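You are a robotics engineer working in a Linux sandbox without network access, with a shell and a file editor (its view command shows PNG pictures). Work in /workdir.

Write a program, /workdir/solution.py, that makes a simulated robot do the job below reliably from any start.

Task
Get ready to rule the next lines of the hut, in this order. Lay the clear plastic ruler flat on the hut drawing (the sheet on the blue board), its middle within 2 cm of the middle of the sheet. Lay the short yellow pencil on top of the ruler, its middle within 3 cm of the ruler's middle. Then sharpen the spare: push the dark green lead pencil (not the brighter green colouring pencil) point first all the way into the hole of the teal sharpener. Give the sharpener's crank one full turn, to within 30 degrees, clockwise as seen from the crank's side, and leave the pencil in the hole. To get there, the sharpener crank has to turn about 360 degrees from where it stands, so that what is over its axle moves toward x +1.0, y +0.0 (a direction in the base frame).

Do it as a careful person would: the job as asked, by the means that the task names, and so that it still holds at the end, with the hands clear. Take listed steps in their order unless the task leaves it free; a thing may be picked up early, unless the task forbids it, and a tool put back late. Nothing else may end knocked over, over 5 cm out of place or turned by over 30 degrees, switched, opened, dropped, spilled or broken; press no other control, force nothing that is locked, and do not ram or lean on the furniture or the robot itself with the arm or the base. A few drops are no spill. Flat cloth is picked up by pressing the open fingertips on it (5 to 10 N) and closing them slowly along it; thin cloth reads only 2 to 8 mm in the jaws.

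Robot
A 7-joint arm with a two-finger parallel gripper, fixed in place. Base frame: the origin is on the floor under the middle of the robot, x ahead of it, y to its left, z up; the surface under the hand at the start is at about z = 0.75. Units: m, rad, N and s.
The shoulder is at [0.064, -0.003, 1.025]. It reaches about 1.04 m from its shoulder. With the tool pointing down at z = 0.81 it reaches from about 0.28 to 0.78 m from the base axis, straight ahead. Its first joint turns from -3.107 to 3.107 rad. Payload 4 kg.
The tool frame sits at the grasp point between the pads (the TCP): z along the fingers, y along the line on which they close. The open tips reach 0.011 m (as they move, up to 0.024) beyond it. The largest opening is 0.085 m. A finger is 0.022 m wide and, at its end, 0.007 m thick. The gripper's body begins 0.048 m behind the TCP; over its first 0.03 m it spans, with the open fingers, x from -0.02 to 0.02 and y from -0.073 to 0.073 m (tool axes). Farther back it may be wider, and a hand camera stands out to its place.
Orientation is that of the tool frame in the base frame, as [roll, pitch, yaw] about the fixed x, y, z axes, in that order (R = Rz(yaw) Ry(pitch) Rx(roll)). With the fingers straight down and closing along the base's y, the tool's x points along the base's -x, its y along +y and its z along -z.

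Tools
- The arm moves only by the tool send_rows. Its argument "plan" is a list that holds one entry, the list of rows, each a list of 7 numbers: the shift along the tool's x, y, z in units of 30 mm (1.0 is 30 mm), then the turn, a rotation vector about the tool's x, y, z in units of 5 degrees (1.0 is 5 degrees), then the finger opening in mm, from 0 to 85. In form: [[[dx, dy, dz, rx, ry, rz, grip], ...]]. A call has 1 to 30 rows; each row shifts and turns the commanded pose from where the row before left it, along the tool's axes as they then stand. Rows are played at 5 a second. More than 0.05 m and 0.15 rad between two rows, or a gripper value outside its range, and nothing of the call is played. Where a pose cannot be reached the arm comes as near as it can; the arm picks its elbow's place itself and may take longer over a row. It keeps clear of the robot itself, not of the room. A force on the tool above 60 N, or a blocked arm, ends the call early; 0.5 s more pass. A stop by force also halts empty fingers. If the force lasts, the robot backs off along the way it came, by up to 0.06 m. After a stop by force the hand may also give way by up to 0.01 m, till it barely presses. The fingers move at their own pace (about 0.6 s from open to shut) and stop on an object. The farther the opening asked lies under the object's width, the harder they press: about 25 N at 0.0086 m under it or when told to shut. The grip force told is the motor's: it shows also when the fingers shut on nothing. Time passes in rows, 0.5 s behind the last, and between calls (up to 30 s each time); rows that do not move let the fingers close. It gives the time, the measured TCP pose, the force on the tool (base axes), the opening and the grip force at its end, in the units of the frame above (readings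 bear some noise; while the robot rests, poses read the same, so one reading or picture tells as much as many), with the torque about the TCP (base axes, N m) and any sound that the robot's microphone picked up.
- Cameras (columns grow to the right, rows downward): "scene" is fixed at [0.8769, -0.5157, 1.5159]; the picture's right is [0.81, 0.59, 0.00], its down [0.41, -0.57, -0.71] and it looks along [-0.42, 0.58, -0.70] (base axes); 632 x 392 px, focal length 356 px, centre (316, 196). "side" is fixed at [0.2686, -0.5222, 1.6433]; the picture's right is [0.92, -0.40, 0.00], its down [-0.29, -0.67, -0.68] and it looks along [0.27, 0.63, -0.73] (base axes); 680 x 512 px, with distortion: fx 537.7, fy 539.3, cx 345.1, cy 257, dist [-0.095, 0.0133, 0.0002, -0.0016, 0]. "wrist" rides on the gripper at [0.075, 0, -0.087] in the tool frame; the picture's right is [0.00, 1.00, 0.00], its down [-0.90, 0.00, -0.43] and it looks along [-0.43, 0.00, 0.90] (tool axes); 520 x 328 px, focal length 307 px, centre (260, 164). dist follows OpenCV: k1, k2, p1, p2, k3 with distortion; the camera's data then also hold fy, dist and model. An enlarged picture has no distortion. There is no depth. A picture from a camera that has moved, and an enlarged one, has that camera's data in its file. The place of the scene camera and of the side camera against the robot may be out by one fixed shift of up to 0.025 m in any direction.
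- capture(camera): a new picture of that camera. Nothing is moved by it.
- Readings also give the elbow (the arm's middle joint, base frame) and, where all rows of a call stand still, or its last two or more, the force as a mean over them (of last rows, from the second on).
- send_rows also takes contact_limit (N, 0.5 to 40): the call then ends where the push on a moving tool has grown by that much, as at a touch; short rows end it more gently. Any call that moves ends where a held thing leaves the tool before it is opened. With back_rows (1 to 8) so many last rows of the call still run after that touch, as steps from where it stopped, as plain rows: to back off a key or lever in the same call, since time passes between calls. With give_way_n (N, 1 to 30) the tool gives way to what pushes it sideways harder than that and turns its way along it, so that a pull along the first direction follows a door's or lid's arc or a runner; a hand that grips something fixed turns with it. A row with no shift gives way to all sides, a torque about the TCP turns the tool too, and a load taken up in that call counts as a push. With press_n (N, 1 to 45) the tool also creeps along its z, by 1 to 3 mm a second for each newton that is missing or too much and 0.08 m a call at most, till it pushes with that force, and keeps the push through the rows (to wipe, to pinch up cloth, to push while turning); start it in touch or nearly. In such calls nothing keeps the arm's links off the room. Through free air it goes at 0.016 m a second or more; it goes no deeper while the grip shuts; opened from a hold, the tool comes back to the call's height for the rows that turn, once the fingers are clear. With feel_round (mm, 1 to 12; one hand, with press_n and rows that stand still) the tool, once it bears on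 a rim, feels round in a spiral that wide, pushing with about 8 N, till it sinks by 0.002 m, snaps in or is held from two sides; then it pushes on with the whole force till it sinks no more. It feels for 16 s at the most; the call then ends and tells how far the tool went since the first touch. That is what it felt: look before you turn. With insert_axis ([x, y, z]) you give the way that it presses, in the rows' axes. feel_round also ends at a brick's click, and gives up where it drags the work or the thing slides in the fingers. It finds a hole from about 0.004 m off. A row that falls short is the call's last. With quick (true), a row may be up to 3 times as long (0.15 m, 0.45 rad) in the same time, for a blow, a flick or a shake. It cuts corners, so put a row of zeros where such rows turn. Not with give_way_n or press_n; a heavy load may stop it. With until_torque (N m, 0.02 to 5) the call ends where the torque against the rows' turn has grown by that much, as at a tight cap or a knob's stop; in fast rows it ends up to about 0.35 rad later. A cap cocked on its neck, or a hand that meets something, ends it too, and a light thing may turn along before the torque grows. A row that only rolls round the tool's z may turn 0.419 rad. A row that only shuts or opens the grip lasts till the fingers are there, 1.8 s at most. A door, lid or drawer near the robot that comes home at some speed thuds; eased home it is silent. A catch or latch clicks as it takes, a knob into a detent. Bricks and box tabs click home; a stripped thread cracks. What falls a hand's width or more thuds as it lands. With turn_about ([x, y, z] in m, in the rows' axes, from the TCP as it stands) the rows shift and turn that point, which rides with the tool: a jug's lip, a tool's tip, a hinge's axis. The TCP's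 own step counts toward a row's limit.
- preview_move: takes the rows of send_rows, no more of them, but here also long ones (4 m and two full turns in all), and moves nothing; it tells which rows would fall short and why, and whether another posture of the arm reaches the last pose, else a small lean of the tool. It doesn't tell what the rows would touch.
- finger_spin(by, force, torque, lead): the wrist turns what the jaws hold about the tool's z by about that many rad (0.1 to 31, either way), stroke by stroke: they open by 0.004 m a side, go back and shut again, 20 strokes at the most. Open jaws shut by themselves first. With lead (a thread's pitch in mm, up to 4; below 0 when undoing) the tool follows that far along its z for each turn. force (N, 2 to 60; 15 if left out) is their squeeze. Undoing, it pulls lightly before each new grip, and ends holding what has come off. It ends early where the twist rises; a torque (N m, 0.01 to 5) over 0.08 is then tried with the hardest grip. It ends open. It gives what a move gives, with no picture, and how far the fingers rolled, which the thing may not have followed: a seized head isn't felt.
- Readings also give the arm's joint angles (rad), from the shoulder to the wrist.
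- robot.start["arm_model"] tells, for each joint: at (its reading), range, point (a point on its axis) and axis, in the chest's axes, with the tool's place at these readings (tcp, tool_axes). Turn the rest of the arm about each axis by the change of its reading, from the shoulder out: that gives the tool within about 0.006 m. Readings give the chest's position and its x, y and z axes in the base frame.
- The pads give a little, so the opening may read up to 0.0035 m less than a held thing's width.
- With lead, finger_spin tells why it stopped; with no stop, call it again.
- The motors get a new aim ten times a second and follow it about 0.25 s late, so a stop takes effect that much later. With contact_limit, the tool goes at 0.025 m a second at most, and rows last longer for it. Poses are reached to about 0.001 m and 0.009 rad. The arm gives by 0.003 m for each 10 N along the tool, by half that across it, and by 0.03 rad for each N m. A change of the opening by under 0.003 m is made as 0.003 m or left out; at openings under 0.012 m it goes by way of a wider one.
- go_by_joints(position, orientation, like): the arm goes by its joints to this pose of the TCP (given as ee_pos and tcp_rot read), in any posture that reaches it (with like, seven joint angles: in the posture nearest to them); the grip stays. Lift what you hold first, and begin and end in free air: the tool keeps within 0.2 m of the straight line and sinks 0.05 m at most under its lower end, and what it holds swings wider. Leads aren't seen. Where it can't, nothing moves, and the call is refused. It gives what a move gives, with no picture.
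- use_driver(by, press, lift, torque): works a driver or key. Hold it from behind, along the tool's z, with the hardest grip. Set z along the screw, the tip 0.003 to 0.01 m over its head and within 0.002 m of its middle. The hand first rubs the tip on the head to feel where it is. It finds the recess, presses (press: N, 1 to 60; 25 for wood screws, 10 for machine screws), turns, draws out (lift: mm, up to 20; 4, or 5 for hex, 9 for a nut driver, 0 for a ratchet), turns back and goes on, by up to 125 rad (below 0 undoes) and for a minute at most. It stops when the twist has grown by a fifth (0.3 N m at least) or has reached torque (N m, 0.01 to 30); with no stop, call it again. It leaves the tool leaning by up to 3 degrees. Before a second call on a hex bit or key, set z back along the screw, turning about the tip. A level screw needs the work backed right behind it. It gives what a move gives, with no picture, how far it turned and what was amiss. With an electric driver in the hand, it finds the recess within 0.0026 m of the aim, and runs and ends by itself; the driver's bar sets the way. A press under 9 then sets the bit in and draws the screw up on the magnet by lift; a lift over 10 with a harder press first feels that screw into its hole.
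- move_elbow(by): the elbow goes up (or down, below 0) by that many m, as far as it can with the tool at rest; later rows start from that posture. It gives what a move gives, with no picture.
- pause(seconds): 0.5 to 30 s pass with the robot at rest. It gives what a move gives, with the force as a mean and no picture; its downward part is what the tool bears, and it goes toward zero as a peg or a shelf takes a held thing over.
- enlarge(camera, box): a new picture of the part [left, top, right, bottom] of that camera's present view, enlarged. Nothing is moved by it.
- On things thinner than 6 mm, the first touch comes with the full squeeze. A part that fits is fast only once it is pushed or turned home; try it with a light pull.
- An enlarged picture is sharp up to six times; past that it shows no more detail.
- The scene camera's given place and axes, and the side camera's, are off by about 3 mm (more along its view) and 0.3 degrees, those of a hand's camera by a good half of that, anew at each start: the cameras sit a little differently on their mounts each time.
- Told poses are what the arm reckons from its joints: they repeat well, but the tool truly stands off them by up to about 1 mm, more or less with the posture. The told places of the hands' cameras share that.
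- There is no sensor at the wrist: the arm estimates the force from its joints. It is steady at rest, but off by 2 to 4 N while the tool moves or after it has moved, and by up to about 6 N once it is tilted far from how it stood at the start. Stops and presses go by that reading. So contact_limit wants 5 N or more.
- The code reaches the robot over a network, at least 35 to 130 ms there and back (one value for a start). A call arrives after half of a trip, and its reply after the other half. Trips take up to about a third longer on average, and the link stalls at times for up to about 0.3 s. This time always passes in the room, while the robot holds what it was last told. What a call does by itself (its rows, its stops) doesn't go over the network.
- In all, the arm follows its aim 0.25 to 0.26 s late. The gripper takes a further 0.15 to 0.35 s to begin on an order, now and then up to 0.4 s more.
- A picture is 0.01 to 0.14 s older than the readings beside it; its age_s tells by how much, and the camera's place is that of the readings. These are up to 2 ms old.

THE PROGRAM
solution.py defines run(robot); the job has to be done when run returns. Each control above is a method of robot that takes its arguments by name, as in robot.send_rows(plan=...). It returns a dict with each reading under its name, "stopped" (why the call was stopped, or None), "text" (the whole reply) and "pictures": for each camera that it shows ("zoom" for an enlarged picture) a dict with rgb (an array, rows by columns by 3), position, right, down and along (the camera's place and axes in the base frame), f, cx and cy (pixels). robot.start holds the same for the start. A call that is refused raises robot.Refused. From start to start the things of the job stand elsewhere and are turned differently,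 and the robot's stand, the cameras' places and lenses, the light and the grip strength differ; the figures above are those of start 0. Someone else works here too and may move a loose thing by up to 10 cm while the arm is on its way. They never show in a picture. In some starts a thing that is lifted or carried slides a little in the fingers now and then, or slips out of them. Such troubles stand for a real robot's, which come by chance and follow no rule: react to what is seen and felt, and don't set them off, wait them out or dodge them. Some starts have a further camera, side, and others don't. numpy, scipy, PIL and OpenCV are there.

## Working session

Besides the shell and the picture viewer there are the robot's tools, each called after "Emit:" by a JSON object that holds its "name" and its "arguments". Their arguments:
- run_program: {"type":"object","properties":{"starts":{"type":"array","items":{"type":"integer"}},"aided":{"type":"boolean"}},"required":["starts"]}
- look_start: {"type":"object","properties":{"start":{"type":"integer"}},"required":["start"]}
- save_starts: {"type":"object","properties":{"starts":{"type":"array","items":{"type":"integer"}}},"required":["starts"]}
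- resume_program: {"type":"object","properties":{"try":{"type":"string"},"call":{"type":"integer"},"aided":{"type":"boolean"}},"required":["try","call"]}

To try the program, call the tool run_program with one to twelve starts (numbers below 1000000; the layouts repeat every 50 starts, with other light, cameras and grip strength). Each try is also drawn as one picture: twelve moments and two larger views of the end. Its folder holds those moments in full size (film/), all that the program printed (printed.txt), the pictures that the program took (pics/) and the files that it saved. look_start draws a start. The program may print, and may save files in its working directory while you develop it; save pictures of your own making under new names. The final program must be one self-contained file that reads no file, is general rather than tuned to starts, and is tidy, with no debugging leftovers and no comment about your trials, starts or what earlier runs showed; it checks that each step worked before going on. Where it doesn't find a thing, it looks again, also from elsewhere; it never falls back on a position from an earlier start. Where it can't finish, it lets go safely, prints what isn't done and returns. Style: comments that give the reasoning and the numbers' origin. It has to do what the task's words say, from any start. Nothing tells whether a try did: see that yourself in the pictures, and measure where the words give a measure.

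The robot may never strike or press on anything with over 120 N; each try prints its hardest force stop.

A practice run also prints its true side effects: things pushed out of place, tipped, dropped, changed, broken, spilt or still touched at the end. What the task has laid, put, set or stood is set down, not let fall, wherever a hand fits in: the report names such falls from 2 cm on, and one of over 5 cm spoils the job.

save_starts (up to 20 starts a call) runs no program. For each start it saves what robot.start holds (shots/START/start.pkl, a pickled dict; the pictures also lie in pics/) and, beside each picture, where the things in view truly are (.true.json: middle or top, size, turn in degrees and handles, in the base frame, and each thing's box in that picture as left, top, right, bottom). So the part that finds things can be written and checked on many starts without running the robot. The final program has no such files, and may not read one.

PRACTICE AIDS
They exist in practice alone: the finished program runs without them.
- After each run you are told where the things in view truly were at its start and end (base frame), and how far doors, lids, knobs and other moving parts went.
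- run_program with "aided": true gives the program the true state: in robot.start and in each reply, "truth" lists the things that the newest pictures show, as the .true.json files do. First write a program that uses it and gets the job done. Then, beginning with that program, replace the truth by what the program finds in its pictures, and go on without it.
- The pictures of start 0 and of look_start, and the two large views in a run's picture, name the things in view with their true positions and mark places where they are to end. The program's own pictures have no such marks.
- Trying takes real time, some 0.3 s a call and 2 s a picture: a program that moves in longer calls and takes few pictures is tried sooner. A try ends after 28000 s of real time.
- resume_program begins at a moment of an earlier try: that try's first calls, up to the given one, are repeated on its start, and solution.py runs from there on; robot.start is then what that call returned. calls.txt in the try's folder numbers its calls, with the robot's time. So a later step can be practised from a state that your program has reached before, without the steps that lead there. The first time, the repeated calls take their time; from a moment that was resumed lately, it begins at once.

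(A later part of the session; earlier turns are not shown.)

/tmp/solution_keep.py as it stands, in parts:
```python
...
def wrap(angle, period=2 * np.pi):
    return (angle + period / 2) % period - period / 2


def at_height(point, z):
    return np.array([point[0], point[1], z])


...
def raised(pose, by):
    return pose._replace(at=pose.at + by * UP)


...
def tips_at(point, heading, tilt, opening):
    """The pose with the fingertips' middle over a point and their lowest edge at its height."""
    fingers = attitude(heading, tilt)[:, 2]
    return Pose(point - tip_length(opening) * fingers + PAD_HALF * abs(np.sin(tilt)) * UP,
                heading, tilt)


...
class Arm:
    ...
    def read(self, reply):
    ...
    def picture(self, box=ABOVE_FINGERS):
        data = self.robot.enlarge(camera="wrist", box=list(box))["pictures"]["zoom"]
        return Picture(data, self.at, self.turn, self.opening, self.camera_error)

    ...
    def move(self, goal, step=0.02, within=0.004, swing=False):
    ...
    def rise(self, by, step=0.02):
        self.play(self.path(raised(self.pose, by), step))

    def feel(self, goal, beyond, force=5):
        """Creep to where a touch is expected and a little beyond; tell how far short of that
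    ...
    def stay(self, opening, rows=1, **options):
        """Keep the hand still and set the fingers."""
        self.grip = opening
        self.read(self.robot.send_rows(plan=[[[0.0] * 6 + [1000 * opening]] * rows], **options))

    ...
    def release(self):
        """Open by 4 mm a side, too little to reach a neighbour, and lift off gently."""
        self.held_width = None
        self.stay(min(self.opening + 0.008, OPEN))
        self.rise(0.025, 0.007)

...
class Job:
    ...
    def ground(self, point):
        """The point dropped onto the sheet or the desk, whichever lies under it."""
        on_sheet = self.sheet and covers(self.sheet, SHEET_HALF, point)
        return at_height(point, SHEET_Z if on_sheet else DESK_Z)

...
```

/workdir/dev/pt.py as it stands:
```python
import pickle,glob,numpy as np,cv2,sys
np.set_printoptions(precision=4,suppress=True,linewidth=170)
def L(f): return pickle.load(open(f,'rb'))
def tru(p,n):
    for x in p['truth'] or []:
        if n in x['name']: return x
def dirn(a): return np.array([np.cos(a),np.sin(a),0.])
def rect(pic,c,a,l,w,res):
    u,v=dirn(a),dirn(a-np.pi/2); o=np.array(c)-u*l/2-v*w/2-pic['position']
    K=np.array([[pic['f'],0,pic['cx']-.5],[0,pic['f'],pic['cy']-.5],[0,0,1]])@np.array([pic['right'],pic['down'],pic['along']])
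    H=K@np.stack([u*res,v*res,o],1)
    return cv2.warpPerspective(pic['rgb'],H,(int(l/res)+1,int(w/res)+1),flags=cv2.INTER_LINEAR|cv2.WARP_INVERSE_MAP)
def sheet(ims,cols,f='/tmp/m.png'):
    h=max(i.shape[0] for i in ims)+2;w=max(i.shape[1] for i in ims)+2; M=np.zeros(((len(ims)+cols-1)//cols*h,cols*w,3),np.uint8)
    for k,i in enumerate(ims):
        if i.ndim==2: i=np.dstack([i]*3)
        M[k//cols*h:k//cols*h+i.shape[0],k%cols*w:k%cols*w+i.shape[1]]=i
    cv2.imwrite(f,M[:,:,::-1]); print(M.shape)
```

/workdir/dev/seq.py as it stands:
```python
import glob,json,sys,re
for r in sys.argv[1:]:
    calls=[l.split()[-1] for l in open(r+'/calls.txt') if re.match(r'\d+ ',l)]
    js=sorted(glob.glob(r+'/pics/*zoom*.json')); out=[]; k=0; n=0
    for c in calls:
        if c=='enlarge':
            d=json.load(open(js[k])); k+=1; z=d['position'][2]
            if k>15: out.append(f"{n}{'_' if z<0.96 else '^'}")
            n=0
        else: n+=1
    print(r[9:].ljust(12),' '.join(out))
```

View /tmp/m.png

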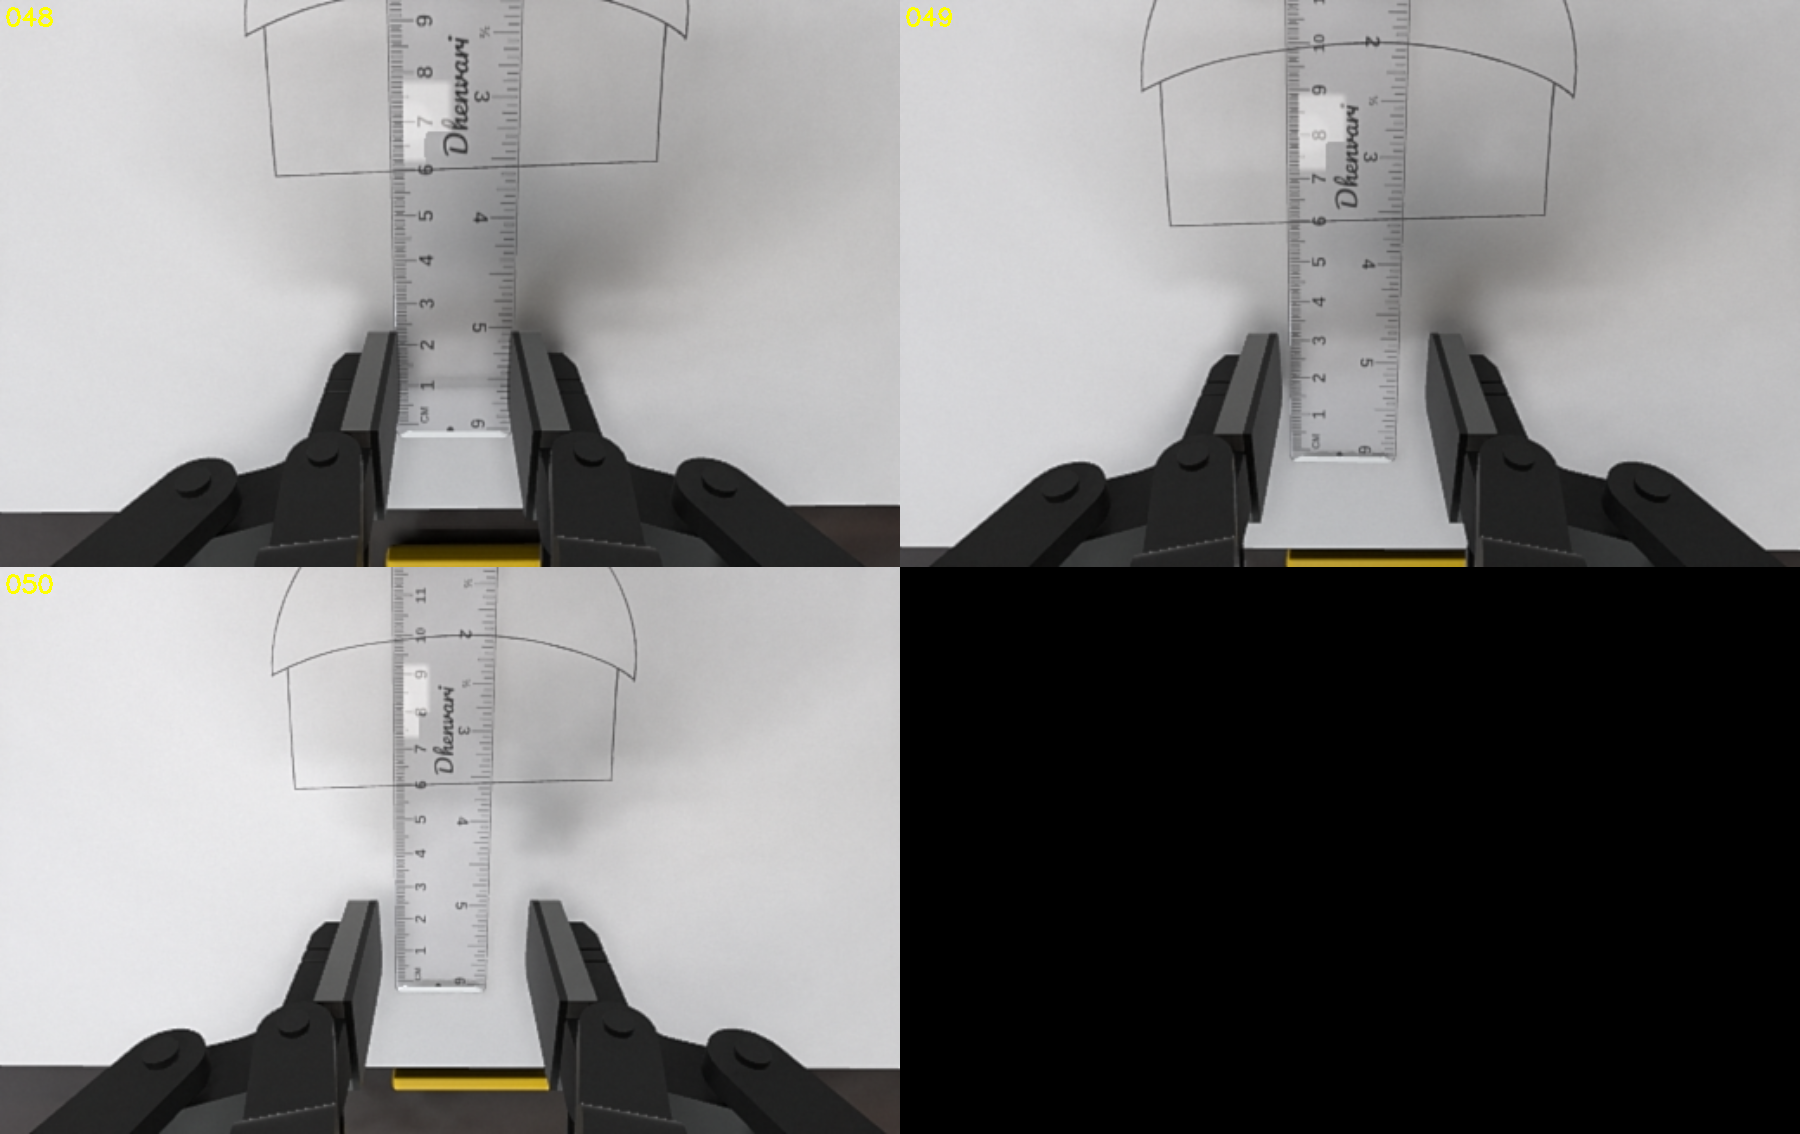

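```bash
cd /workdir; python - <<'E'
import glob,re,numpy as np
for r in sorted(glob.glob('runs/03[6-9]_*')+glob.glob('runs/04[0-2]_*')):
    try: L=open(r+'/log.txt').read().split('\n')
    except: continue
    S=[]; 
    for i,l in enumerate(L):
        m=re.match(r'= find sheet \[(.*?)\]',l)
        if m: S.append((i,np.array([float(x) for x in m[1].split()])))
    if len(S)<2: continue
    # the force before release in the last carry
    ci=[i for i,l in enumerate(L) if l.startswith('* carry_ruler')]
    info=''
    if ci:
        seg=[]
        for l in L[ci[-1]+1:]:
            if l.startswith('* '): break
            seg.append(l)
        fi=[k for k,l in enumerate(seg) if l.startswith('= feel')]
        if len(fi)>1:
            k=fi[-1]
            g=lambda l:(re.search(r'\[(.*?)\] F \[(.*?)\]',l))
            try: info=' '.join(f"{float(g(l)[1].split()[2])*1000:.1f}/{g(l)[2].split()[2]}" for l in [seg[k-1],seg[k+1],seg[k+2],seg[k+3]])+' short '+seg[k].split()[-1]
            except Exception as e: info='?'
    d=[np.round((s[1]-S[0][1])[:2]*1000).astype(int) for s in S[1:]]
    print(r[5:],*d,info)
E
```

```text
037_start202 [1 1] [0 0] [-1  1] [-1  2] [-1  2] ?
037_start203 [-2 -1] [-1  0] [-2 -1] [-1 -1] ?
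037_start206 [-1  1] [-1  1] [-2  1] [-2  1] ?
037_start241 [-1  0] [-1  0] [0 0] [-1  0] [-1  0] [-1  0] [0 0] [0 0] [0 0] [-1  0] [-1  0] [0 0] 
038_start300 [ 0 -1] [ 1 -2] 788.1/2 788.7/2 788.6/1 813.2/2 short 1.0
038_start301 [2 0] [2 1] 789.9/2 790.2/1 790.0/1 815.1/0 short 2.6
038_start302 [0 0] [1 1] 790.1/1 791.6/1 790.4/1 816.1/1 short 1.9
038_start303 [-1 -1] [-1 -1] 788.3/0 788.9/-1 788.7/-1 814.0/-2 short 0.9
038_start304 [3 0] [ 3 -1] 789.2/0 790.0/0 790.3/-1 815.3/-2 short 1.1
038_start305 [0 4] [-1  3] 788.4/3 789.0/2 789.2/2 813.9/-1 short 1.4
038_start306 [1 2] [1 2] 789.0/2 789.8/0 789.6/-1 814.8/0 short 2.0
038_start307 [-1  2] [-2  1] 789.5/1 790.1/0 790.4/0 816.2/-1 short 1.2
038_start308 [-2 -2] [-1 -3] 789.2/1 790.0/0 790.3/0 815.3/-1 short 0.9
038_start309 [-3 -2] [-3 -1] 789.6/0 791.0/-1 790.5/-2 815.8/0 short 1.2
039_start310 [ 0 -1] [-1 -1] 788.1/1 788.9/0 789.1/0 814.1/0 short 1.1
039_start311 [2 0] [1 0] 790.6/2 791.1/1 791.3/1 817.1/1 short 2.4
039_start312 [-1  0] [-1  0] 789.6/1 790.1/1 790.1/1 815.7/0 short 1.2
039_start313 [3 1] [2 0] 789.4/1 789.7/0 790.1/1 815.4/0 short 1.3
039_start314 [1 1] [1 2] 789.8/-1 791.4/-1 790.2/0 816.0/0 short 1.7
039_start315 [-1 -1] [-1 -1] 788.2/-1 789.1/-2 789.5/-2 813.8/-1 short 1.1
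039_start316 [ 1 -1] [1 0] 788.7/0 789.3/0 789.1/-1 814.7/-1 short 1.6
039_start317 [ 2 -1] [ 2 -1] 788.7/1 789.4/0 789.3/0 813.9/0 short 1.7
039_start318 [0 2] [0 2] 788.4/-1 789.2/-1 789.3/-1 813.1/-1 short 1.4
039_start319 [-3  1] [-2  0] 787.3/7 787.3/6 787.3/1 808.9/-1 short 0.3
039_start320 [ 1 -1] [ 1 -2] 789.5/1 790.0/1 790.3/1 814.9/-2 short 1.2
039_start321 [0 1] [0 1] 788.5/1 789.5/0 789.9/0 814.6/-1 short 1.4
040_start317 [ 1 -1] [ 1 -1] 788.3/1 789.0/0 789.2/0 814.1/0 short 1.3
040_start322 [-1  1] [-1  0] 788.4/1 788.9/0 789.3/-2 814.1/-1 short 1.4
040_start323 [-2  0] [-3  0] 789.2/2 790.0/2 789.9/2 815.1/0 short 0.9
040_start324 [2 1] [2 1] 789.3/3 790.5/0 790.0/0 815.1/1 short 0.7
040_start325 [-1  2] [-1  2] 788.7/0 789.4/-1 789.2/-1 814.5/-2 short 1.7
040_start326 [1 0] [-1  0] 789.7/1 790.4/0 790.6/0 816.1/-1 short 1.4
040_start327 [1 0] [1 0] 787.9/0 788.6/-1 788.8/-1 814.0/-2 short 0.9
040_start328 [ 0 -2] [-1 -2] 787.4/1 788.3/0 788.4/0 813.2/-3 short 0.4
040_start329 [-2 -1] [-2 -1] 787.7/1 788.6/-1 788.4/-1 814.1/1 short 0.7
040_start330 [-1  0] [0 0] 788.8/4 789.9/2 789.8/1 815.1/2 short 1.8
040_start331 [0 1] [0 1] 788.4/0 789.0/0 788.7/-1 814.5/1 short 1.4
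040_start332 [ 0 -1] [-1 -1] 789.1/2 789.9/0 790.1/0 815.1/0 short 2.1
041_start333 [ 0 -2] [-1 -2] 788.9/-1 789.6/-2 789.7/-2 814.4/0 short 1.9
041_start334 [ 0 -1] [-1 -1] 789.7/-2 790.2/-1 790.3/-2 816.0/0 short 1.4
041_start335 [0 0] [0 0] 788.0/2 788.9/1 789.0/1 814.2/-2 short 1.0
041_start336 [-1  1] [-3  2] 787.7/3 788.1/2 788.3/0 813.3/0 short 0.7
041_start337 [-3 -1] [-2 -1] 788.2/3 788.7/2 789.3/2 814.1/-1 short 1.1
041_start338 [0 0] [0 3] 789.6/0 790.1/-1 790.1/-1 815.9/1 short 1.1
041_start339 [ 0 -1] [ 0 -1] 788.1/2 789.0/0 788.9/1 813.7/0 short 1.1
041_start340 [-1  1] [0 1] 788.2/0 789.0/0 789.1/0 814.5/-2 short 1.2
041_start341 [0 1] [-2  3] 789.4/1 790.2/0 790.2/0 815.7/2 short 0.8
042_start342 [0 1] [2 1] 788.2/2 789.1/-1 788.9/-1 813.7/-2 short 1.2
042_start343 [1 0] [1 0] [ 1 -1] 
042_start344 [-3  4] [-3  4] 788.2/2 788.6/0 788.8/0 813.8/0 short 1.2
042_start345 [2 3] [1 3] 791.1/2 791.7/2 791.8/1 817.4/0 short 2.7
042_start346 [1 1] [1 0] 789.0/0 789.6/0 789.5/0 814.9/-2 short 2.0
042_start347 [-1  2] [-1  1] 789.8/1 789.9/0 789.6/0 814.9/0 short 1.5
042_start348 [0 0] [0 0] 789.7/2 790.0/0 790.6/0 815.4/0 short 1.1
042_start349 [-1 -1] [-1  0] 788.1/2 789.0/1 789.3/0 813.8/1 short 1.1
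```

```bash
cd /workdir; python dev/seq.py runs/044_start153415; tail -1 runs/044_start153415/calls.txt; cat > solution.py <<'E'
import numpy as np
from scipy.spatial.transform import Rotation
def show(robot,tag):
    r=robot.capture(camera='wrist')
    print(tag,r['ee_pos'],r['contact_force'],r['width'],[(t['name'][:7],t['centre'],t.get('yaw'),t.get('tilt')) for t in r['truth'] if 'hut' in t['name'] or 'ruler' in t['name']])
def run(robot):
    s=robot.start
    R=Rotation.from_euler('xyz',s['tcp_rot']).as_matrix()
    show(robot,'0')
    robot.send_rows(plan=[[list(R.T@[0,0,0.002]/0.03)+[0,0,0,0]]])
    show(robot,'up')
    robot.send_rows(plan=[[[0,0,0,0,0,0,35.5]]])
    show(robot,'open')
E
```

```text
start153415  1^ 2_ 5^ 2_ 5^ 2_ 14^ 1^ 1^ 2_ 16^ 1^ 1^ 2_ 4_ 4_ 6^ 1^ 14^ 1^ 1^ 1^ 1^
142 248.2 s enlarge
```

Emit:
{"name": "resume_program", "arguments": {"try": "044_start903945", "call": 54, "aided": true}}

```text
start 903945: the program crashed; ended at 98 s after 1 calls; force stops 0; side effects: ruler is still touched; picture: runs/052_start903945/film.png
truly, at the start (base frame, m): clear ruler middle [0.337, 0.278, 0.751], turned 0.0 degrees; green writing pad top [0.66, 0.548, 0.763], turned -90.0 degrees; short yellow pencil middle [0.527, 0.525, 0.754], turned -90.0 degrees; green soft lead pencil middle [0.466, 0.394, 0.754], turned -98.0 degrees; hole of the pencil sharpener top [0.65, -0.146, 0.824], turned -90.0 degrees; sharpener crank middle [0.65, -0.197, 0.8], turned to 0.0 degrees (shut 0.0, open 360.0); shavings drawer middle [0.65, -0.136, 0.768], slid to 0.0 (shut 0.0, open 0.05); long set square middle [0.599, -0.016, 0.751], turned -86.0 degrees
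truly, at the end (base frame, m): clear ruler middle [0.655, 0.548, 0.774], turned 0.0 degrees; green writing pad top [0.66, 0.548, 0.763], turned -90.0 degrees; short yellow pencil middle [0.527, 0.525, 0.754], turned -90.0 degrees; green soft lead pencil middle [0.466, 0.394, 0.754], turned -98.0 degrees; hole of the pencil sharpener top [0.65, -0.146, 0.824], turned -90.0 degrees; sharpener crank middle [0.65, -0.197, 0.8], turned to 0.0 degrees (shut 0.0, open 360.0); drawing of the hut middle [0.655, 0.55, 0.763], its own corners [[0.761, 0.402, 0.763], [0.76, 0.699, 0.763], [0.55, 0.698, 0.763], [0.551, 0.402, 0.763]], 100% lying open; green writing pad middle [0.66, 0.548, 0.761], turned 93.0 degrees; blue lap board middle [0.668, 0.549, 0.755], turned 91.0 degrees; white eraser middle [0.58, 0.295, 0.756], turned -65.0 degrees; protractor middle [0.686, 0.247, 0.751], turned -98.0 degrees; blank sheet of paper middle [0.915, 0.52, 0.75], its own corners [[0.806, 0.666, 0.75], [0.814, 0.369, 0.75], [1.024, 0.374, 0.75], [1.016, 0.671, 0.75]], 100% lying open; dish of green paint middle [0.89, 0.765, 0.759], turned -90.0 degrees; dish of red paint middle [0.85, 0.825, 0.759], turned -90.0 degrees; art brush middle [0.605, 0.95, 0.755], turned -88.0 degrees; art brush middle [0.565, 0.95, 0.755], turned -91.0 degrees
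truly, parts that move: sharpener crank turns from 0 (shut) to 360 (open) degrees: 0 at the start, 0 to 0 on the way, 0 at the end; shavings drawer slides from 0 (shut) to 50 (open) mm: 0 at the start, 0 to 0 on the way, 0 at the end
Traceback (most recent call last):
  File "solution.py", line 9, in run
    show(robot,'0')
    ~~~~^^^^^^^^^^^
  File "solution.py", line 5, in show
    print(tag,r['ee_pos'],r['contact_force'],r['width'],[(t['name'][:7],t['centre'],t.get('yaw'),t.get('tilt')) for t in r['truth'] if 'hut' in t['name'] or 'ruler' in t['name']])
              ~^^^^^^^^^^
KeyError: 'ee_pos'
```

```bash
cd /workdir; cat > dev/exp_head.py <<'E'

def show(job,tag):
    arm=job.arm; r=arm.robot.capture(camera='wrist')
    print(tag,arm.at.round(4),round(np.degrees(arm.pose.tilt),1),arm.opening,[(t['name'][:4],t['centre'],t.get('yaw'),t.get('tilt')) for t in r['truth'] if 'hut' in t['name'] or 'ruler' in t['name'] or 'short yel' in t['name']])
E
cat > dev/exp.sh <<'E'
#!/bin/sh
# usage: dev/exp.sh < body
cd /workdir; cat src/[a-y]_*.py dev/exp_head.py - > solution.py
E
chmod +x dev/exp.sh; dev/exp.sh <<'E'
def run(robot):
    job=Job(robot); arm=job.arm; arm.grip=0
    arm.rise(0.002); show(job,'up')
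    arm.stay(0.0355); show(job,'open')
E
```

```text
(no output)
```

Emit:
{"name": "resume_program", "arguments": {"try": "044_start903945", "call": 54, "aided": true}}

```text
start 903945: the program ran to its end; ended at 100 s after 4 calls; force stops 0; side effects: none; picture: runs/053_start903945/film.png
truly, at the start (base frame, m): clear ruler middle [0.337, 0.278, 0.751], turned 0.0 degrees; green writing pad top [0.66, 0.548, 0.763], turned -90.0 degrees; short yellow pencil middle [0.527, 0.525, 0.754], turned -90.0 degrees; green soft lead pencil middle [0.466, 0.394, 0.754], turned -98.0 degrees; hole of the pencil sharpener top [0.65, -0.146, 0.824], turned -90.0 degrees; sharpener crank middle [0.65, -0.197, 0.8], turned to 0.0 degrees (shut 0.0, open 360.0); shavings drawer middle [0.65, -0.136, 0.768], slid to 0.0 (shut 0.0, open 0.05); long set square middle [0.599, -0.016, 0.751], turned -86.0 degrees
truly, at the end (base frame, m): clear ruler middle [0.655, 0.549, 0.764], turned 0.0 degrees; green writing pad top [0.66, 0.548, 0.763], turned -90.0 degrees; short yellow pencil middle [0.527, 0.525, 0.754], turned -90.0 degrees; green soft lead pencil middle [0.466, 0.394, 0.754], turned -98.0 degrees; hole of the pencil sharpener top [0.65, -0.146, 0.824], turned -90.0 degrees; sharpener crank middle [0.65, -0.197, 0.8], turned to 0.0 degrees (shut 0.0, open 360.0); drawing of the hut middle [0.655, 0.55, 0.763], its own corners [[0.761, 0.402, 0.763], [0.76, 0.699, 0.763], [0.55, 0.699, 0.763], [0.551, 0.402, 0.763]], 100% lying open; green writing pad middle [0.66, 0.548, 0.761], turned 93.0 degrees; blue lap board middle [0.668, 0.549, 0.755], turned 91.0 degrees; white eraser middle [0.58, 0.295, 0.756], turned -65.0 degrees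; protractor middle [0.686, 0.247, 0.751], turned -98.0 degrees; blank sheet of paper middle [0.915, 0.52, 0.75], its own corners [[0.806, 0.666, 0.75], [0.814, 0.369, 0.75], [1.024, 0.374, 0.75], [1.016, 0.671, 0.75]], 100% lying open; dish of green paint middle [0.89, 0.765, 0.759], turned -90.0 degrees; dish of red paint middle [0.85, 0.825, 0.759], turned -90.0 degrees; art brush middle [0.605, 0.95, 0.755], turned -88.0 degrees; art brush middle [0.565, 0.95, 0.755], turned -91.0 degrees
truly, parts that move: sharpener crank turns from 0 (shut) to 360 (open) degrees: 0 at the start, 0 to 0 on the way, 0 at the end; shavings drawer slides from 0 (shut) to 50 (open) mm: 0 at the start, 0 to 0 on the way, 0 at the end
up [0.5875 0.5477 0.7919] 14.1 0.0275 [('clea', [0.655, 0.548, 0.776], 0.0, 1), ('shor', [0.527, 0.525, 0.754], -90.0, 0), ('draw', [0.655, 0.55, 0.763], None, None)]
open [0.5875 0.5477 0.7919] 14.1 0.0356 [('clea', [0.655, 0.549, 0.764], 0.0, 0), ('shor', [0.527, 0.525, 0.754], -90.0, 0), ('draw', [0.655, 0.55, 0.763], None, None)]
```

```bash
cd /workdir; cat src/c_see2.py; cat dev/off.py
```

```text
# ---------------------------------------------------------------------------- ruler

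def light_bars(picture):
    """Short bright lines on the desk: the clear ruler's ends catch the light."""
    plan = picture.plan(DESK_Z + RULER_THICK / 2)
    grey = plan.log.mean(axis=2)
    ridge = narrow(grey, 9)
    found = []
    for patch in plan.patches(ridge > np.maximum(0.15, cv2.dilate(ridge, disc(9)) / 3), 30):
        middle, heading, length, width = measure_stick(plan.points(patch))
        if 0.017 < length < 0.038 and width < 0.007:
            bar, left, right = (picture.colour(strip(middle, heading, -0.01, 0.01, across))
                                for across in (0, 0.008, -0.008))
            doubt = (abs(length - 2 * RULER_HALF[1]) / 0.008 + np.abs(left - right).max() / 0.3
                     + np.ptp(bar) / 0.5)
            if doubt < 3:
                found.append(Sighting(middle, heading + np.pi / 2, doubt))
    return found


def ruler_hints(pictures):
    """Where to look for the ruler: between two bars that face each other, else at one."""
    bars = [bar for picture in pictures for bar in light_bars(picture)]
    hints = [bar._replace(doubt=3 + bar.doubt) for bar in bars]
    for a, b in combinations(bars, 2):
        way = bearing(b.middle - a.middle)
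        askew = max(abs(wrap(bar.heading - way, np.pi)) for bar in (a, b))
        if abs(apart(a.middle, b.middle) - 2 * RULER_HALF[0]) < 0.012 and askew < radians(10):
            hints.append(Sighting((a.middle + b.middle) / 2, way, 1 + (a.doubt + b.doubt) / 4))
    return hints


def rolled(image, rows, columns=0):
    return np.roll(image, (-rows, -columns), (0, 1))


def rims(log, clear, step):
    """How much a rim along the rows stands out from the ground beyond it, for a clear body
    above it and for one below. Opaque things don't count: they differ from their ground."""
    def pixels(length):
        return max(1, round(length / step))

    run, fine, aside = pixels(0.02) | 1, pixels(0.0008), pixels(0.0055)
    colour = cv2.blur(log, (run, 1))
    grey = cv2.transform(colour, np.full((1, 3), 1 / 3))
    before, after = rolled(grey, -fine), rolled(grey, fine)
    sharp = np.abs(after - before) + np.abs(after + before - 2 * grey)
    sharp = np.log(cv2.blur(sharp, (1, 2 * fine + 1)) + 0.006)  # 0.006: the grain's share
    ground = cv2.blur(sharp, (1, pixels(0.003) | 1))
    change = cv2.absdiff(rolled(colour, aside), rolled(colour, -aside))
    unlike = np.maximum.reduce(cv2.split(change))
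    weight = np.clip(2 - unlike / 0.2, 0, 1) * cv2.erode(
        clear, np.ones((2 * aside + 3, run), np.uint8), borderValue=0)
    return [weight * np.clip(sharp - rolled(ground, way * aside), -1, 3) for way in (1, -1)]


def match_ruler(picture, near, reach, headings, step):
    """The best fit of the ruler's outline within reach of a point: score, middle, heading."""
    best = (-np.inf,)
    for heading in headings:
        plan = Plan(picture, picture.log, near, heading, RULER_HALF + 0.016 + reach, step)
        long, wide = np.round((RULER_HALF - [0.001, 0.0005]) / step).astype(int)
        sides = [rolled(cv2.blur(np.minimum(rim, 1.5), (round(0.135 / step) | 1, 1)), way * wide)
                 for rim, way in zip(rims(plan.log, plan.clear, step), (1, -1))]
        ends = [rolled(rim.T, 0, way * long) for rim, way in
                zip(rims(cv2.transpose(plan.log), cv2.transpose(plan.clear), step), (1, -1))]
        # The weaker side counts most, since any long line makes one side.
        score = 3 * np.minimum(*sides) + (sum(sides) + sum(ends)) / 2
        border = np.round((RULER_HALF + 0.016) / step).astype(int)
        score = score[border[1]:-border[1], border[0]:-border[0]]
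        pixel = np.unravel_index(score.argmax(), score.shape)[::-1]
        if score.max() > best[0]:
            best = score.max(), plan.place(border + pixel), heading
    return best


def fit_ruler(picture, near, reach, heading=0.0, spread=np.pi / 2):
    """Search coarsely, then finely. A ruler in full view scores 7 to 9, bare ground under 4."""
    coarse = heading + np.arange(-spread, spread + 1e-6, radians(2.5))
    _, near, heading = match_ruler(picture, near, reach, coarse, 0.001)
    fine = heading + radians(np.arange(-2, 2.1, 0.5))
    score, middle, heading = match_ruler(picture, near, 0.004, fine, 0.0005)
    return Sighting(middle, heading, 5 / max(score, 1))


def far_end_shows(picture, ruler):
    """Whether a light bar lies across the ruler's far end, to within about 6 mm."""
    end = ruler.middle + RULER_HALF[0] * along(ruler.heading)
    plan = Plan(picture, picture.smooth, end, ruler.heading, (0.016, 0.012), 0.0005)
    ridge = narrow(plan.log.mean(axis=2), 19)[:, 20:-20]
    return np.percentile(ridge.max(axis=1), 15) > 0.15


def sides_show(picture, ruler):
    """Whether the ruler's sides, of which a low look shows a part, fit best where expected."""
    score, middle, _ = match_ruler(picture, ruler.middle, 0.025, [ruler.heading], 0.0005)
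    return score > 1.2 and abs(offset_from(ruler, middle)[1]) < 0.004


# ---------------------------------------------------------------------------- sheet and desk

def drawing_sheets(picture):
    """White patches with the blue board showing beside them; a blank sheet lies apart from it."""
    plan = picture.plan(SHEET_Z)
    red, green, blue = cv2.split(plan.log)
    board = (blue - red > 0.45) & (blue - green > 0.25) & (plan.clear > 0)
    pale = plan.log.min(axis=2)
    white = (pale > np.percentile(pale[plan.clear > 0], 95) - 0.6).astype(np.uint8)
    white = cv2.morphologyEx(cv2.morphologyEx(white, cv2.MORPH_CLOSE, disc(3)),
                             cv2.MORPH_OPEN, disc(15))
    found = []
    for patch in plan.patches(white > 0, 8000):
        fringe = np.count_nonzero(board & (cv2.dilate(patch.astype(np.uint8), disc(29)) > 0))
        (x, y), sides, turn = cv2.minAreaRect(plan.points(patch)[:, :2].astype(np.float32) * 1000)
        misfit = np.abs(np.sort(sides)[::-1] / 1000 - 2 * SHEET_HALF).max()
        if fringe > 100:
            heading = radians(turn if sides[0] > sides[1] else turn + 90)
            found.append(Sighting(np.array([x / 1000, y / 1000, SHEET_Z]), heading,
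                                  max(misfit / 0.012, 600 / fringe)))
    return found


def desk_edge(pictures):
    """The desk's near edge: the longest line near the robot with pale floor before dark wood.
    The middle is its point nearest to the base, and the heading leads onto the desk."""
    points, ways, eyes = [], [], []
    for picture in pictures:
        plan = picture.plan(DESK_Z)
        grey = cv2.GaussianBlur(np.exp(plan.log.mean(axis=2)), (0, 0), 1.5)
        dx, dy = cv2.Sobel(grey, cv2.CV_32F, 1, 0), cv2.Sobel(grey, cv2.CV_32F, 0, 1)
        steep = np.hypot(dx, dy)
        mask = (steep > 0.7 * grey) & (steep > 0.9 * cv2.dilate(steep, disc(5))) & (plan.clear > 0)
        points.append(plan.points(mask))
        darker = -np.c_[dx[mask], dy[mask]] / steep[mask, None]
        ways.append(darker @ axes(bearing(plan.steps[0]))[:2])
        eyes.append(np.tile(picture.eye, (len(points[-1]), 1)))
    points, ways, eyes = np.vstack(points), np.vstack(ways), np.vstack(eyes)
    best = (0,)
    for heading in radians(np.arange(-90, 90, 0.5)):
        facing = ways @ along(heading) > np.cos(radians(12))
        votes, bins = np.histogram(points[facing] @ along(heading), 70, (0.12, 0.47))
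        votes = votes[1:] + votes[:-1]
        if votes.max() > best[0]:
            best = votes.max(), heading, bins[votes.argmax() + 1], facing
    if best[0] < 300:
        return None
    _, heading, distance, facing = best
    on_line = facing & (np.abs(points @ along(heading) - distance) < 0.008)
    # From over the floor the desk's side shows, and its lower edge would be taken for the top.
    from_above = on_line & (eyes @ along(heading) > distance)
    chosen = points[from_above if from_above.sum() > 200 else on_line, :2].astype(np.float32)
    dx, dy, x, y = cv2.fitLine(chosen * 1000, cv2.DIST_HUBER, 0, 0.01, 0.01).ravel()
    heading += wrap(np.arctan2(dy, dx) + np.pi / 2 - heading, np.pi)
    distance = np.array([x, y, 0]) / 1000 @ along(heading)
    return Sighting(at_height(distance * along(heading), DESK_Z), heading, 0)


def outlines(picture):
    """Points on the outlines of whatever lies on the desk; its grain is fainter than this."""
    plan = picture.plan(DESK_Z + PENCIL_RADIUS)
    steps = cv2.morphologyEx(cv2.GaussianBlur(plan.log, (0, 0), 1), cv2.MORPH_GRADIENT, disc(3))
    whole = cv2.erode(plan.clear, disc(25)) > 0  # well away from the fingers' own outline
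    return plan.points((steps.max(axis=2) > 0.2) & whole)


import glob,pickle,sys,os,numpy as np
np.set_printoptions(precision=4,suppress=True,linewidth=170)
exec(''.join(open(f).read() for f in sorted(glob.glob('/workdir/src/[a-y]_*.py'))))
from pt import sheet as montage
def LP(f,err=np.zeros(3)):
    d=pickle.load(open(f,'rb')); p=Picture(d,d['ee'][0],d['ee'][1],d['w'],np.array(err)); p.truth=d['truth']; p.im=d['rgb']; return p
def tru(p,n):
    for x in p.truth or []:
        if n in x['name']: return x
import re
def phases(run):
    """list of (phase, [picture files], lines)"""
    out=[]
    for l in open(f'{run}/log.txt'):
        if l.startswith('* '): out.append((l[2:].strip(),[],[]))
        elif out:
            m=re.match(r'\s+(\d+) pic',l)
            if m: out[-1][1].append(f'{run}/p{int(m[1]):03d}.pkl')
            if l[0] in '=T': out[-1][2].append(l.strip())
    return out
def disc_truth(run):
    from lay import layout,get
    th=layout(int(run.split('start')[1])%50); ax=np.array(get(th,'crank')['axis'])
    return Sighting(np.array(get(th,'hole')['top'])+0.049*ax,bearing(ax),0)
```

```bash
cd /workdir; cat src/a_head.py src/b_see.py
```

```text
"""Lay the ruler on the drawing and the yellow pencil on it, then sharpen the green pencil.

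Everything is found with the wrist camera. Each step is a loop of looking, acting and looking
again, so a thing that was moved or has slipped is simply found and taken anew.
Lengths are in metres and angles in radians, in the base frame unless said otherwise.
"""
from collections import namedtuple
from itertools import combinations, product

import cv2
import numpy as np
from numpy import radians
from numpy.linalg import norm
from scipy.optimize import least_squares
from scipy.spatial.transform import Rotation

UP = np.array([0.0, 0.0, 1.0])

# Heights and sizes of the things, measured in pictures and by touch. Heights only guide the
# eye and the approach: the last millimetres are always felt.
DESK_Z = 0.75
SHEET_Z = DESK_Z + 0.013  # board, pad and paper
SHEET_HALF = np.array([0.297, 0.210]) / 2  # A4
RULER_HALF = np.array([0.156, 0.028]) / 2
RULER_THICK = 0.002
PENCIL_RADIUS = 0.0035  # hexagonal, 7 mm over the flats
GREEN_LENGTH = 0.150
GREEN_PAINT = 0.134  # the rest is the bare point
YELLOW_PAINT = 0.078  # with the pale base of its point
HOLE_Z = DESK_Z + 0.074
HOLE_DEPTH = 0.049  # from the metal disc on the sharpener's front
CRANK_RADIUS = 0.035
CRANK_ARM_BACK = 0.092  # behind that disc
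HANDLE_BACK = 0.112  # where the fingers take the handle, clear of the crank's arm
HANDLE_WIDTH = 0.0137

# The arm, from its description and its arm_model.
SHOULDER = np.array([0.06, 0.0, 1.025])
UPPER_ARM, FOREARM, WRIST_TO_TCP = 0.4208, 0.3143, 0.3095
PAD_HALF = 0.011  # half a finger's width
OPEN = 0.085
CAMERA = np.array([0.075, 0.0, -0.087])  # in tool axes
WHOLE_FRAME = (0, 0, 520, 328)
ABOVE_FINGERS = (92, 0, 428, 212)  # the part of the frame that open fingers leave free
ABOVE_FINGERS_SLANT = radians(-15)  # its middle ray, against the fingers' direction

# The tool's pose. heading: where the camera's side points; tilt: fingers leaning that way.
Pose = namedtuple("Pose", "at heading tilt")
# A thing as seen. doubt is at most 1 where it was seen whole and looks as it should.
Sighting = namedtuple("Sighting", "middle heading doubt")


class Trouble(Exception):
    """A step cannot go on as planned."""


# ---------------------------------------------------------------------------- geometry

def along(angle):
    return np.array([np.cos(angle), np.sin(angle), 0.0])


def axes(heading):
    """Rows: ahead, to the left, up."""
    return np.array([along(heading), along(heading + np.pi / 2), UP])


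def bearing(vector):
    return np.arctan2(vector[1], vector[0])


def wrap(angle, period=2 * np.pi):
    return (angle + period / 2) % period - period / 2


def at_height(point, z):
    return np.array([point[0], point[1], z])


def apart(a, b):
    """Distance as seen from above."""
    return norm((a - b)[:2])


def offset_from(thing, points):
    """Points in a thing's own level axes: along it and across it."""
    return ((points - thing.middle) @ axes(thing.heading).T)[..., :2]


def covers(thing, half, points):
    return np.all(np.abs(offset_from(thing, points)) < half, axis=-1)


def tip_length(opening):
    """How far the fingertips reach beyond the TCP: they swing forward as they close."""
    return np.interp(opening, [0.008, 0.028, 0.04, 0.06, OPEN],
                     [0.024, 0.0233, 0.0219, 0.0186, 0.0107])


def attitude(heading, tilt):
    """The tool's axes as columns."""
    cos, sin = np.cos(tilt), np.sin(tilt)
    return axes(heading).T @ np.array([[cos, 0, sin], [0, -1, 0], [sin, 0, -cos]])


def raised(pose, by):
    return pose._replace(at=pose.at + by * UP)


def shoulder_to_wrist(pose):
    return pose.at - WRIST_TO_TCP * attitude(pose.heading, pose.tilt)[:, 2] - SHOULDER


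def plain_posture(pose):
    """Turn, shoulder, elbow, wrist bend and roll that reach a pose with the elbow upward."""
    wrist = shoulder_to_wrist(pose)
    span = np.clip(norm(wrist), 0.2, UPPER_ARM + FOREARM - 1e-6)
    elbow = np.arccos((span**2 - UPPER_ARM**2 - FOREARM**2) / (2 * UPPER_ARM * FOREARM))
    shoulder = (np.arctan2(norm(wrist[:2]), wrist[2])
                - np.arctan2(FOREARM * np.sin(elbow), UPPER_ARM + FOREARM * np.cos(elbow)))
    turn = bearing(wrist)
    forearm = np.sin(shoulder + elbow) * along(turn) + np.cos(shoulder + elbow) * UP
    bend = np.arccos(forearm @ attitude(pose.heading, pose.tilt)[:, 2])
    return turn, shoulder, elbow, bend, wrap(pose.heading - turn)


def in_reach(*poses):
    """Whether the joints stay a little inside their ranges (elbow 0.04 to 2.53, bend 2.04,
    roll 3.05) and the upper arm leans forward: upright, it leaves the elbow free to swing."""
    for pose in poses:
        _, shoulder, elbow, bend, roll = plain_posture(pose)
        if not (shoulder > 0.08 and 0.36 < elbow < 2.48 and bend < 1.95 and abs(roll) < 2.85):
            return False
    return True


def tips_at(point, heading, tilt, opening):
    """The pose with the fingertips' middle over a point and their lowest edge at its height."""
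    fingers = attitude(heading, tilt)[:, 2]
    return Pose(point - tip_length(opening) * fingers + PAD_HALF * abs(np.sin(tilt)) * UP,
                heading, tilt)


def camera_at(point, heading, tilt):
    return Pose(point - attitude(heading, tilt) @ CAMERA, heading, tilt)


def tilts(wish, low=-40, high=60):
    """Tilts in steps of 2 degrees, those nearest to the wished one (in degrees) first."""
    return radians(sorted(range(low, high + 1, 2), key=lambda tilt: abs(tilt - wish)))


def first(options, what):
    for option in options:
        return option
    raise Trouble(f"{what} is out of reach")


# ---------------------------------------------------------------------------- pictures

class Picture:
    """A wrist picture with its projection and a mask of what the fingers leave clear."""

    def __init__(self, data, tcp, turn, opening, camera_error):
        self.rgb = np.asarray(data["rgb"], np.float32)
        self.turn = turn
        self.eye = np.array(data["position"], float) + turn @ camera_error
        lens = np.array([[data["f"], 0, data["cx"] - 0.5],
                         [0, data["f"], data["cy"] - 0.5], [0, 0, 1]])
        self.matrix = lens @ np.array([data["right"], data["down"], data["along"]])
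        # In logarithms, contrasts are the same at any exposure; the 8 calms grain in the dark.
        self.log = np.log(self.rgb + 8)
        self.smooth = cv2.GaussianBlur(self.log, (0, 0), 0.7)
        self.clear = np.ones(self.log.shape[:2], np.uint8)
        gap, tip = opening / 2, tip_length(opening)
        pad = product((-0.013, 0.013), (gap, gap + 0.013), (tip + 0.001, tip - 0.04))
        knuckle = product((-0.021, 0.021), (gap + 0.004, gap + 0.055), (tip - 0.037, -0.055))
        for corners, side in product((list(pad), list(knuckle)), (1, -1)):
            self.fill(self.clear, tcp + (np.array(corners) * [1, side, 1]) @ turn.T, 0)

    def project(self, points):
        rays = (points - self.eye) @ self.matrix.T
        return rays[..., :2] / rays[..., 2:]

    def locate(self, pixels, z):
        rays = np.c_[pixels, np.ones(len(pixels))] @ np.linalg.inv(self.matrix).T
        return self.eye + rays * (z - self.eye[2]) / rays[:, 2:]

    def fill(self, mask, points, value):
        """Paint the outline of a convex body into a mask."""
        outline = cv2.convexHull(self.project(points).round().astype(np.int32))
        cv2.fillConvexPoly(mask, outline, value)

    def colour(self, points):
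        """Median logarithmic colour at these places, or NaN where none of them is in view."""
        u, v = self.project(points).round().astype(int).T
        rows, columns = self.clear.shape
        inside = (u >= 0) & (u < columns) & (v >= 0) & (v < rows)
        u, v = u[inside], v[inside]
        seen = self.smooth[v, u][self.clear[v, u] > 0]
        return np.median(seen, axis=0) if len(seen) else np.full(3, np.nan)

    def plan(self, z):
        """All that the picture shows of the level plane at height z."""
        rows, columns = self.clear.shape
        heading = bearing(self.turn[:, 0])
        corners = self.locate(list(product((0, columns), (0, rows))), z) @ axes(heading).T
        low, high = corners.min(axis=0), corners.max(axis=0)
        return Plan(self, self.smooth, (low + high) / 2 @ axes(heading), heading,
                    np.minimum(high - low, 1.2)[:2] / 2, 0.001)


class Plan:
    """A picture redrawn as seen from straight above; columns count along the heading."""

    def __init__(self, picture, image, middle, heading, half, step):
        count = np.round(np.array(half) / step).astype(int)
        self.steps = step * axes(heading)[:2]
        self.origin = middle - count @ self.steps
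        warp = picture.matrix @ np.vstack([self.steps, self.origin - picture.eye]).T
        size = tuple(int(n) for n in 2 * count + 1)
        self.log = cv2.warpPerspective(image, warp, size, borderMode=cv2.BORDER_REPLICATE,
                                       flags=cv2.INTER_LINEAR | cv2.WARP_INVERSE_MAP)
        self.clear = cv2.warpPerspective(picture.clear, warp, size,
                                         flags=cv2.INTER_NEAREST | cv2.WARP_INVERSE_MAP)

    def place(self, pixels):
        return self.origin + pixels @ self.steps

    def points(self, mask):
        return self.place(np.argwhere(mask & (self.clear > 0))[:, ::-1])

    def patches(self, mask, least):
        """The connected parts of a mask with at least so many pixels, as masks."""
        count, labels, stats, _ = cv2.connectedComponentsWithStats(
            (mask & (self.clear > 0)).astype(np.uint8))
        return [labels == k for k in range(1, count) if stats[k, cv2.CC_STAT_AREA] >= least]


def disc(size):
    return cv2.getStructuringElement(cv2.MORPH_ELLIPSE, (size, size))


def narrow(image, size):
    """By how much things narrower than size (pixels) rise over what is round them."""
    return cv2.morphologyEx(image, cv2.MORPH_TOPHAT, disc(size))


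def measure_stick(points):
    """Middle, heading, length and mean width of a long patch of millimetre pixels."""
    heading = bearing(np.linalg.eigh(np.cov(points[:, :2].T))[1][:, 1])
    ahead, across = offset_from(Sighting(points.mean(axis=0), heading, 0), points).T
    low, high = np.percentile(ahead, [0.5, 99.5])
    length = high - low + 0.0015
    middle = points.mean(axis=0) + (low + high) / 2 * along(heading)
    return middle, heading, length, np.sqrt(12) * across.std()


def strip(middle, heading, start, end, across=0.0):
    """A row of points along a heading."""
    return middle + np.array([[a, across, 0] for a in np.linspace(start, end, 15)]) @ axes(heading)


def by_doubt(sightings):
    return sorted(sightings, key=lambda sighting: sighting.doubt)


# ---------------------------------------------------------------------------- pencils

def green_paint(log):
    """High on green; low on teal and blue, where blue is as strong as green."""
    red, green, blue = np.moveaxis(log, -1, 0)
    return np.minimum(green - red, 3 * (green - blue))


def yellow_paint(log):
    """High on yellow, also where the dark desk makes the camera overexpose it to white."""
    return log[..., 1] - 0.5 * log[..., 2]


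def painted_sticks(picture, z, paint, least):
    """Middle, heading, length and width of each pencil-thin patch of a paint."""
    plan = picture.plan(z)
    ridge = narrow(paint(plan.log), 15)
    # A third of the nearby peak keeps the ruler's ticks and the desk's grain off a pencil.
    mask = ridge > np.maximum(least, cv2.dilate(ridge, disc(21)) / 3)
    # Closing bridges the lettering on a pencil; opening cuts off thin lines that touch it.
    mask = cv2.morphologyEx(mask.astype(np.uint8), cv2.MORPH_CLOSE, disc(5))
    mask = cv2.morphologyEx(mask, cv2.MORPH_OPEN, disc(3)) > 0
    sticks = (measure_stick(plan.points(patch)) for patch in plan.patches(mask, 120))
    return [stick for stick in sticks if stick[2] > 0.025 and 0.004 < stick[3] < 0.013]


def stick_doubt(picture, stick, painted):
    """A pencil is 8 mm wide, shows both its ends, and lies on nearly grey ground: desk or
    paper, with ratios of 1.6 between colours at most, against 1.9 or more in the trays."""
    middle, heading, length, width = stick
    ground = [picture.colour(strip(middle, heading, -length / 2, length / 2, across))
              for across in (-0.016, -0.01, 0.01, 0.016)]
    beyond = [picture.colour(strip(middle, way, length / 2 + 0.005, length / 2 + 0.007))
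              for way in (heading, heading + np.pi)]
    return max(abs(length - painted) / 0.011, abs(width - 0.008) / 0.003,
               np.nan_to_num(np.ptp(ground, axis=1)).max() / 0.6,
               1.2 if np.isnan(beyond).any() else 0)


def yellow_pencils(picture, z):
    found = []
    for stick in painted_sticks(picture, z, yellow_paint, 0.13):
        middle, heading, length, _ = stick
        # The top may glare white, so any one of the three upper facets will do.
        red, green, blue = np.transpose(
            [picture.colour(strip(middle, heading, -0.3 * length, 0.3 * length, across))
             for across in (-0.003, 0, 0.003)])
        if np.any((green - blue - np.abs(red - green) > 0.04) & (green > np.log(110))):
            found.append(Sighting(middle, heading, stick_doubt(picture, stick, YELLOW_PAINT)))
    return found


def bare_wood(picture, end, heading):
    """How much the place just beyond a pencil's paint looks like a point: light, and unlike
    the ground beside it. Either sign alone fails where the pencil overhangs the pale floor."""
    tip, left, right = (picture.colour(strip(end, heading, 0.002, 0.007, across))
                        for across in (0, 0.008, -0.008))
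    return tip[0] + 2 * min(np.abs(tip - left).max(), np.abs(tip - right).max())


def green_pencils(picture, z):
    """The heading is that of the point."""
    found = []
    for stick in painted_sticks(picture, z, green_paint, 0.2):
        middle, heading, length, _ = stick
        red, green, blue = picture.colour(strip(middle, heading, -0.3 * length, 0.3 * length))
        # Green over blue is about 1.3 on the lead pencil and 2 on the colouring pencil.
        if not (green > red and 0 < green - blue < np.log(1.65)):
            continue
        ahead, behind = (bare_wood(picture, middle + length / 2 * along(way), way)
                         for way in (heading, heading + np.pi))
        if behind > ahead:
            heading += np.pi
        doubt = max(stick_doubt(picture, stick, GREEN_PAINT),
                    0 if abs(ahead - behind) > 0.4 else 1.5)
        point = middle + (length / 2 + GREEN_LENGTH - GREEN_PAINT) * along(heading)
        found.append(Sighting(point - GREEN_LENGTH / 2 * along(heading), heading, doubt))
    return found
```

```bash
cd /workdir; cat > dev/exp_head.py <<'E'

def truth(job):
    r=job.arm.robot.capture(camera='wrist'); T={}
    for t in r['truth']:
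        for k,n in (('sheet','hut'),('ruler','clear ruler'),('yellow','short yel')):
            if n in t['name']: T[k]=t
    return T
def show(job,tag):
    arm=job.arm; T=truth(job)
    print(tag,'z',round(arm.at[2]*1000,1),'w',round(arm.opening*1000,1),*[f"{k[0]}{t['centre']} {t.get('yaw',t.get('top_z'))} {t.get('tilt','')}" for k,t in T.items()])
    return T
def sight(t): return Sighting(np.array(t['centre']),radians(t.get('yaw',90)),0)
E
dev/exp.sh <<'E'
def run(robot):
    job=Job(robot); arm=job.arm; arm.grip=0.04
    T=show(job,'start'); job.sheet=sight(T['sheet']); tilt=arm.pose.tilt
    for k,ease in enumerate((0.003,0.002,0.002,0.001,0.001,0.0)):
        p=sight(T['yellow']); h=arm.pose.heading+wrap(p.heading-arm.pose.heading,np.pi)
        take=tips_at(job.ground(p.middle),h,tilt,0.008)
        arm.grip=0.017; arm.move(raised(take,0.02),within=0.001); arm.move(raised(take,0.01),0.005,within=0.001)
        s=arm.feel(take,0.004); z0=arm.at[2]
        if ease: arm.rise(ease)
        z1=arm.at[2]
        arm.stay(0); w=arm.opening
        arm.rise(0.02,0.007); show(job,f'ease {ease} short {s*1000:.1f} rose {(z1-z0)*1000:.1f} w {w*1000:.1f}')
        r=sight(T['ruler'])
        spot=at_height(r.middle+([-0.02,-0.05,0] if k%2==0 else [-0.02,-0.005,0]),SHEET_Z+(0 if k%2==0 else 0.002))
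        lay=tips_at(spot,radians(40),tilt,0.008)
        arm.move(raised(lay,0.02)); arm.move(raised(lay,0.008),0.008,within=0.001); arm.feel(lay,0.005); arm.rise(0.0025); arm.release()
        T=show(job,'   laid'); arm.picture(WHOLE_FRAME)
E
```

```text
(no output)
```

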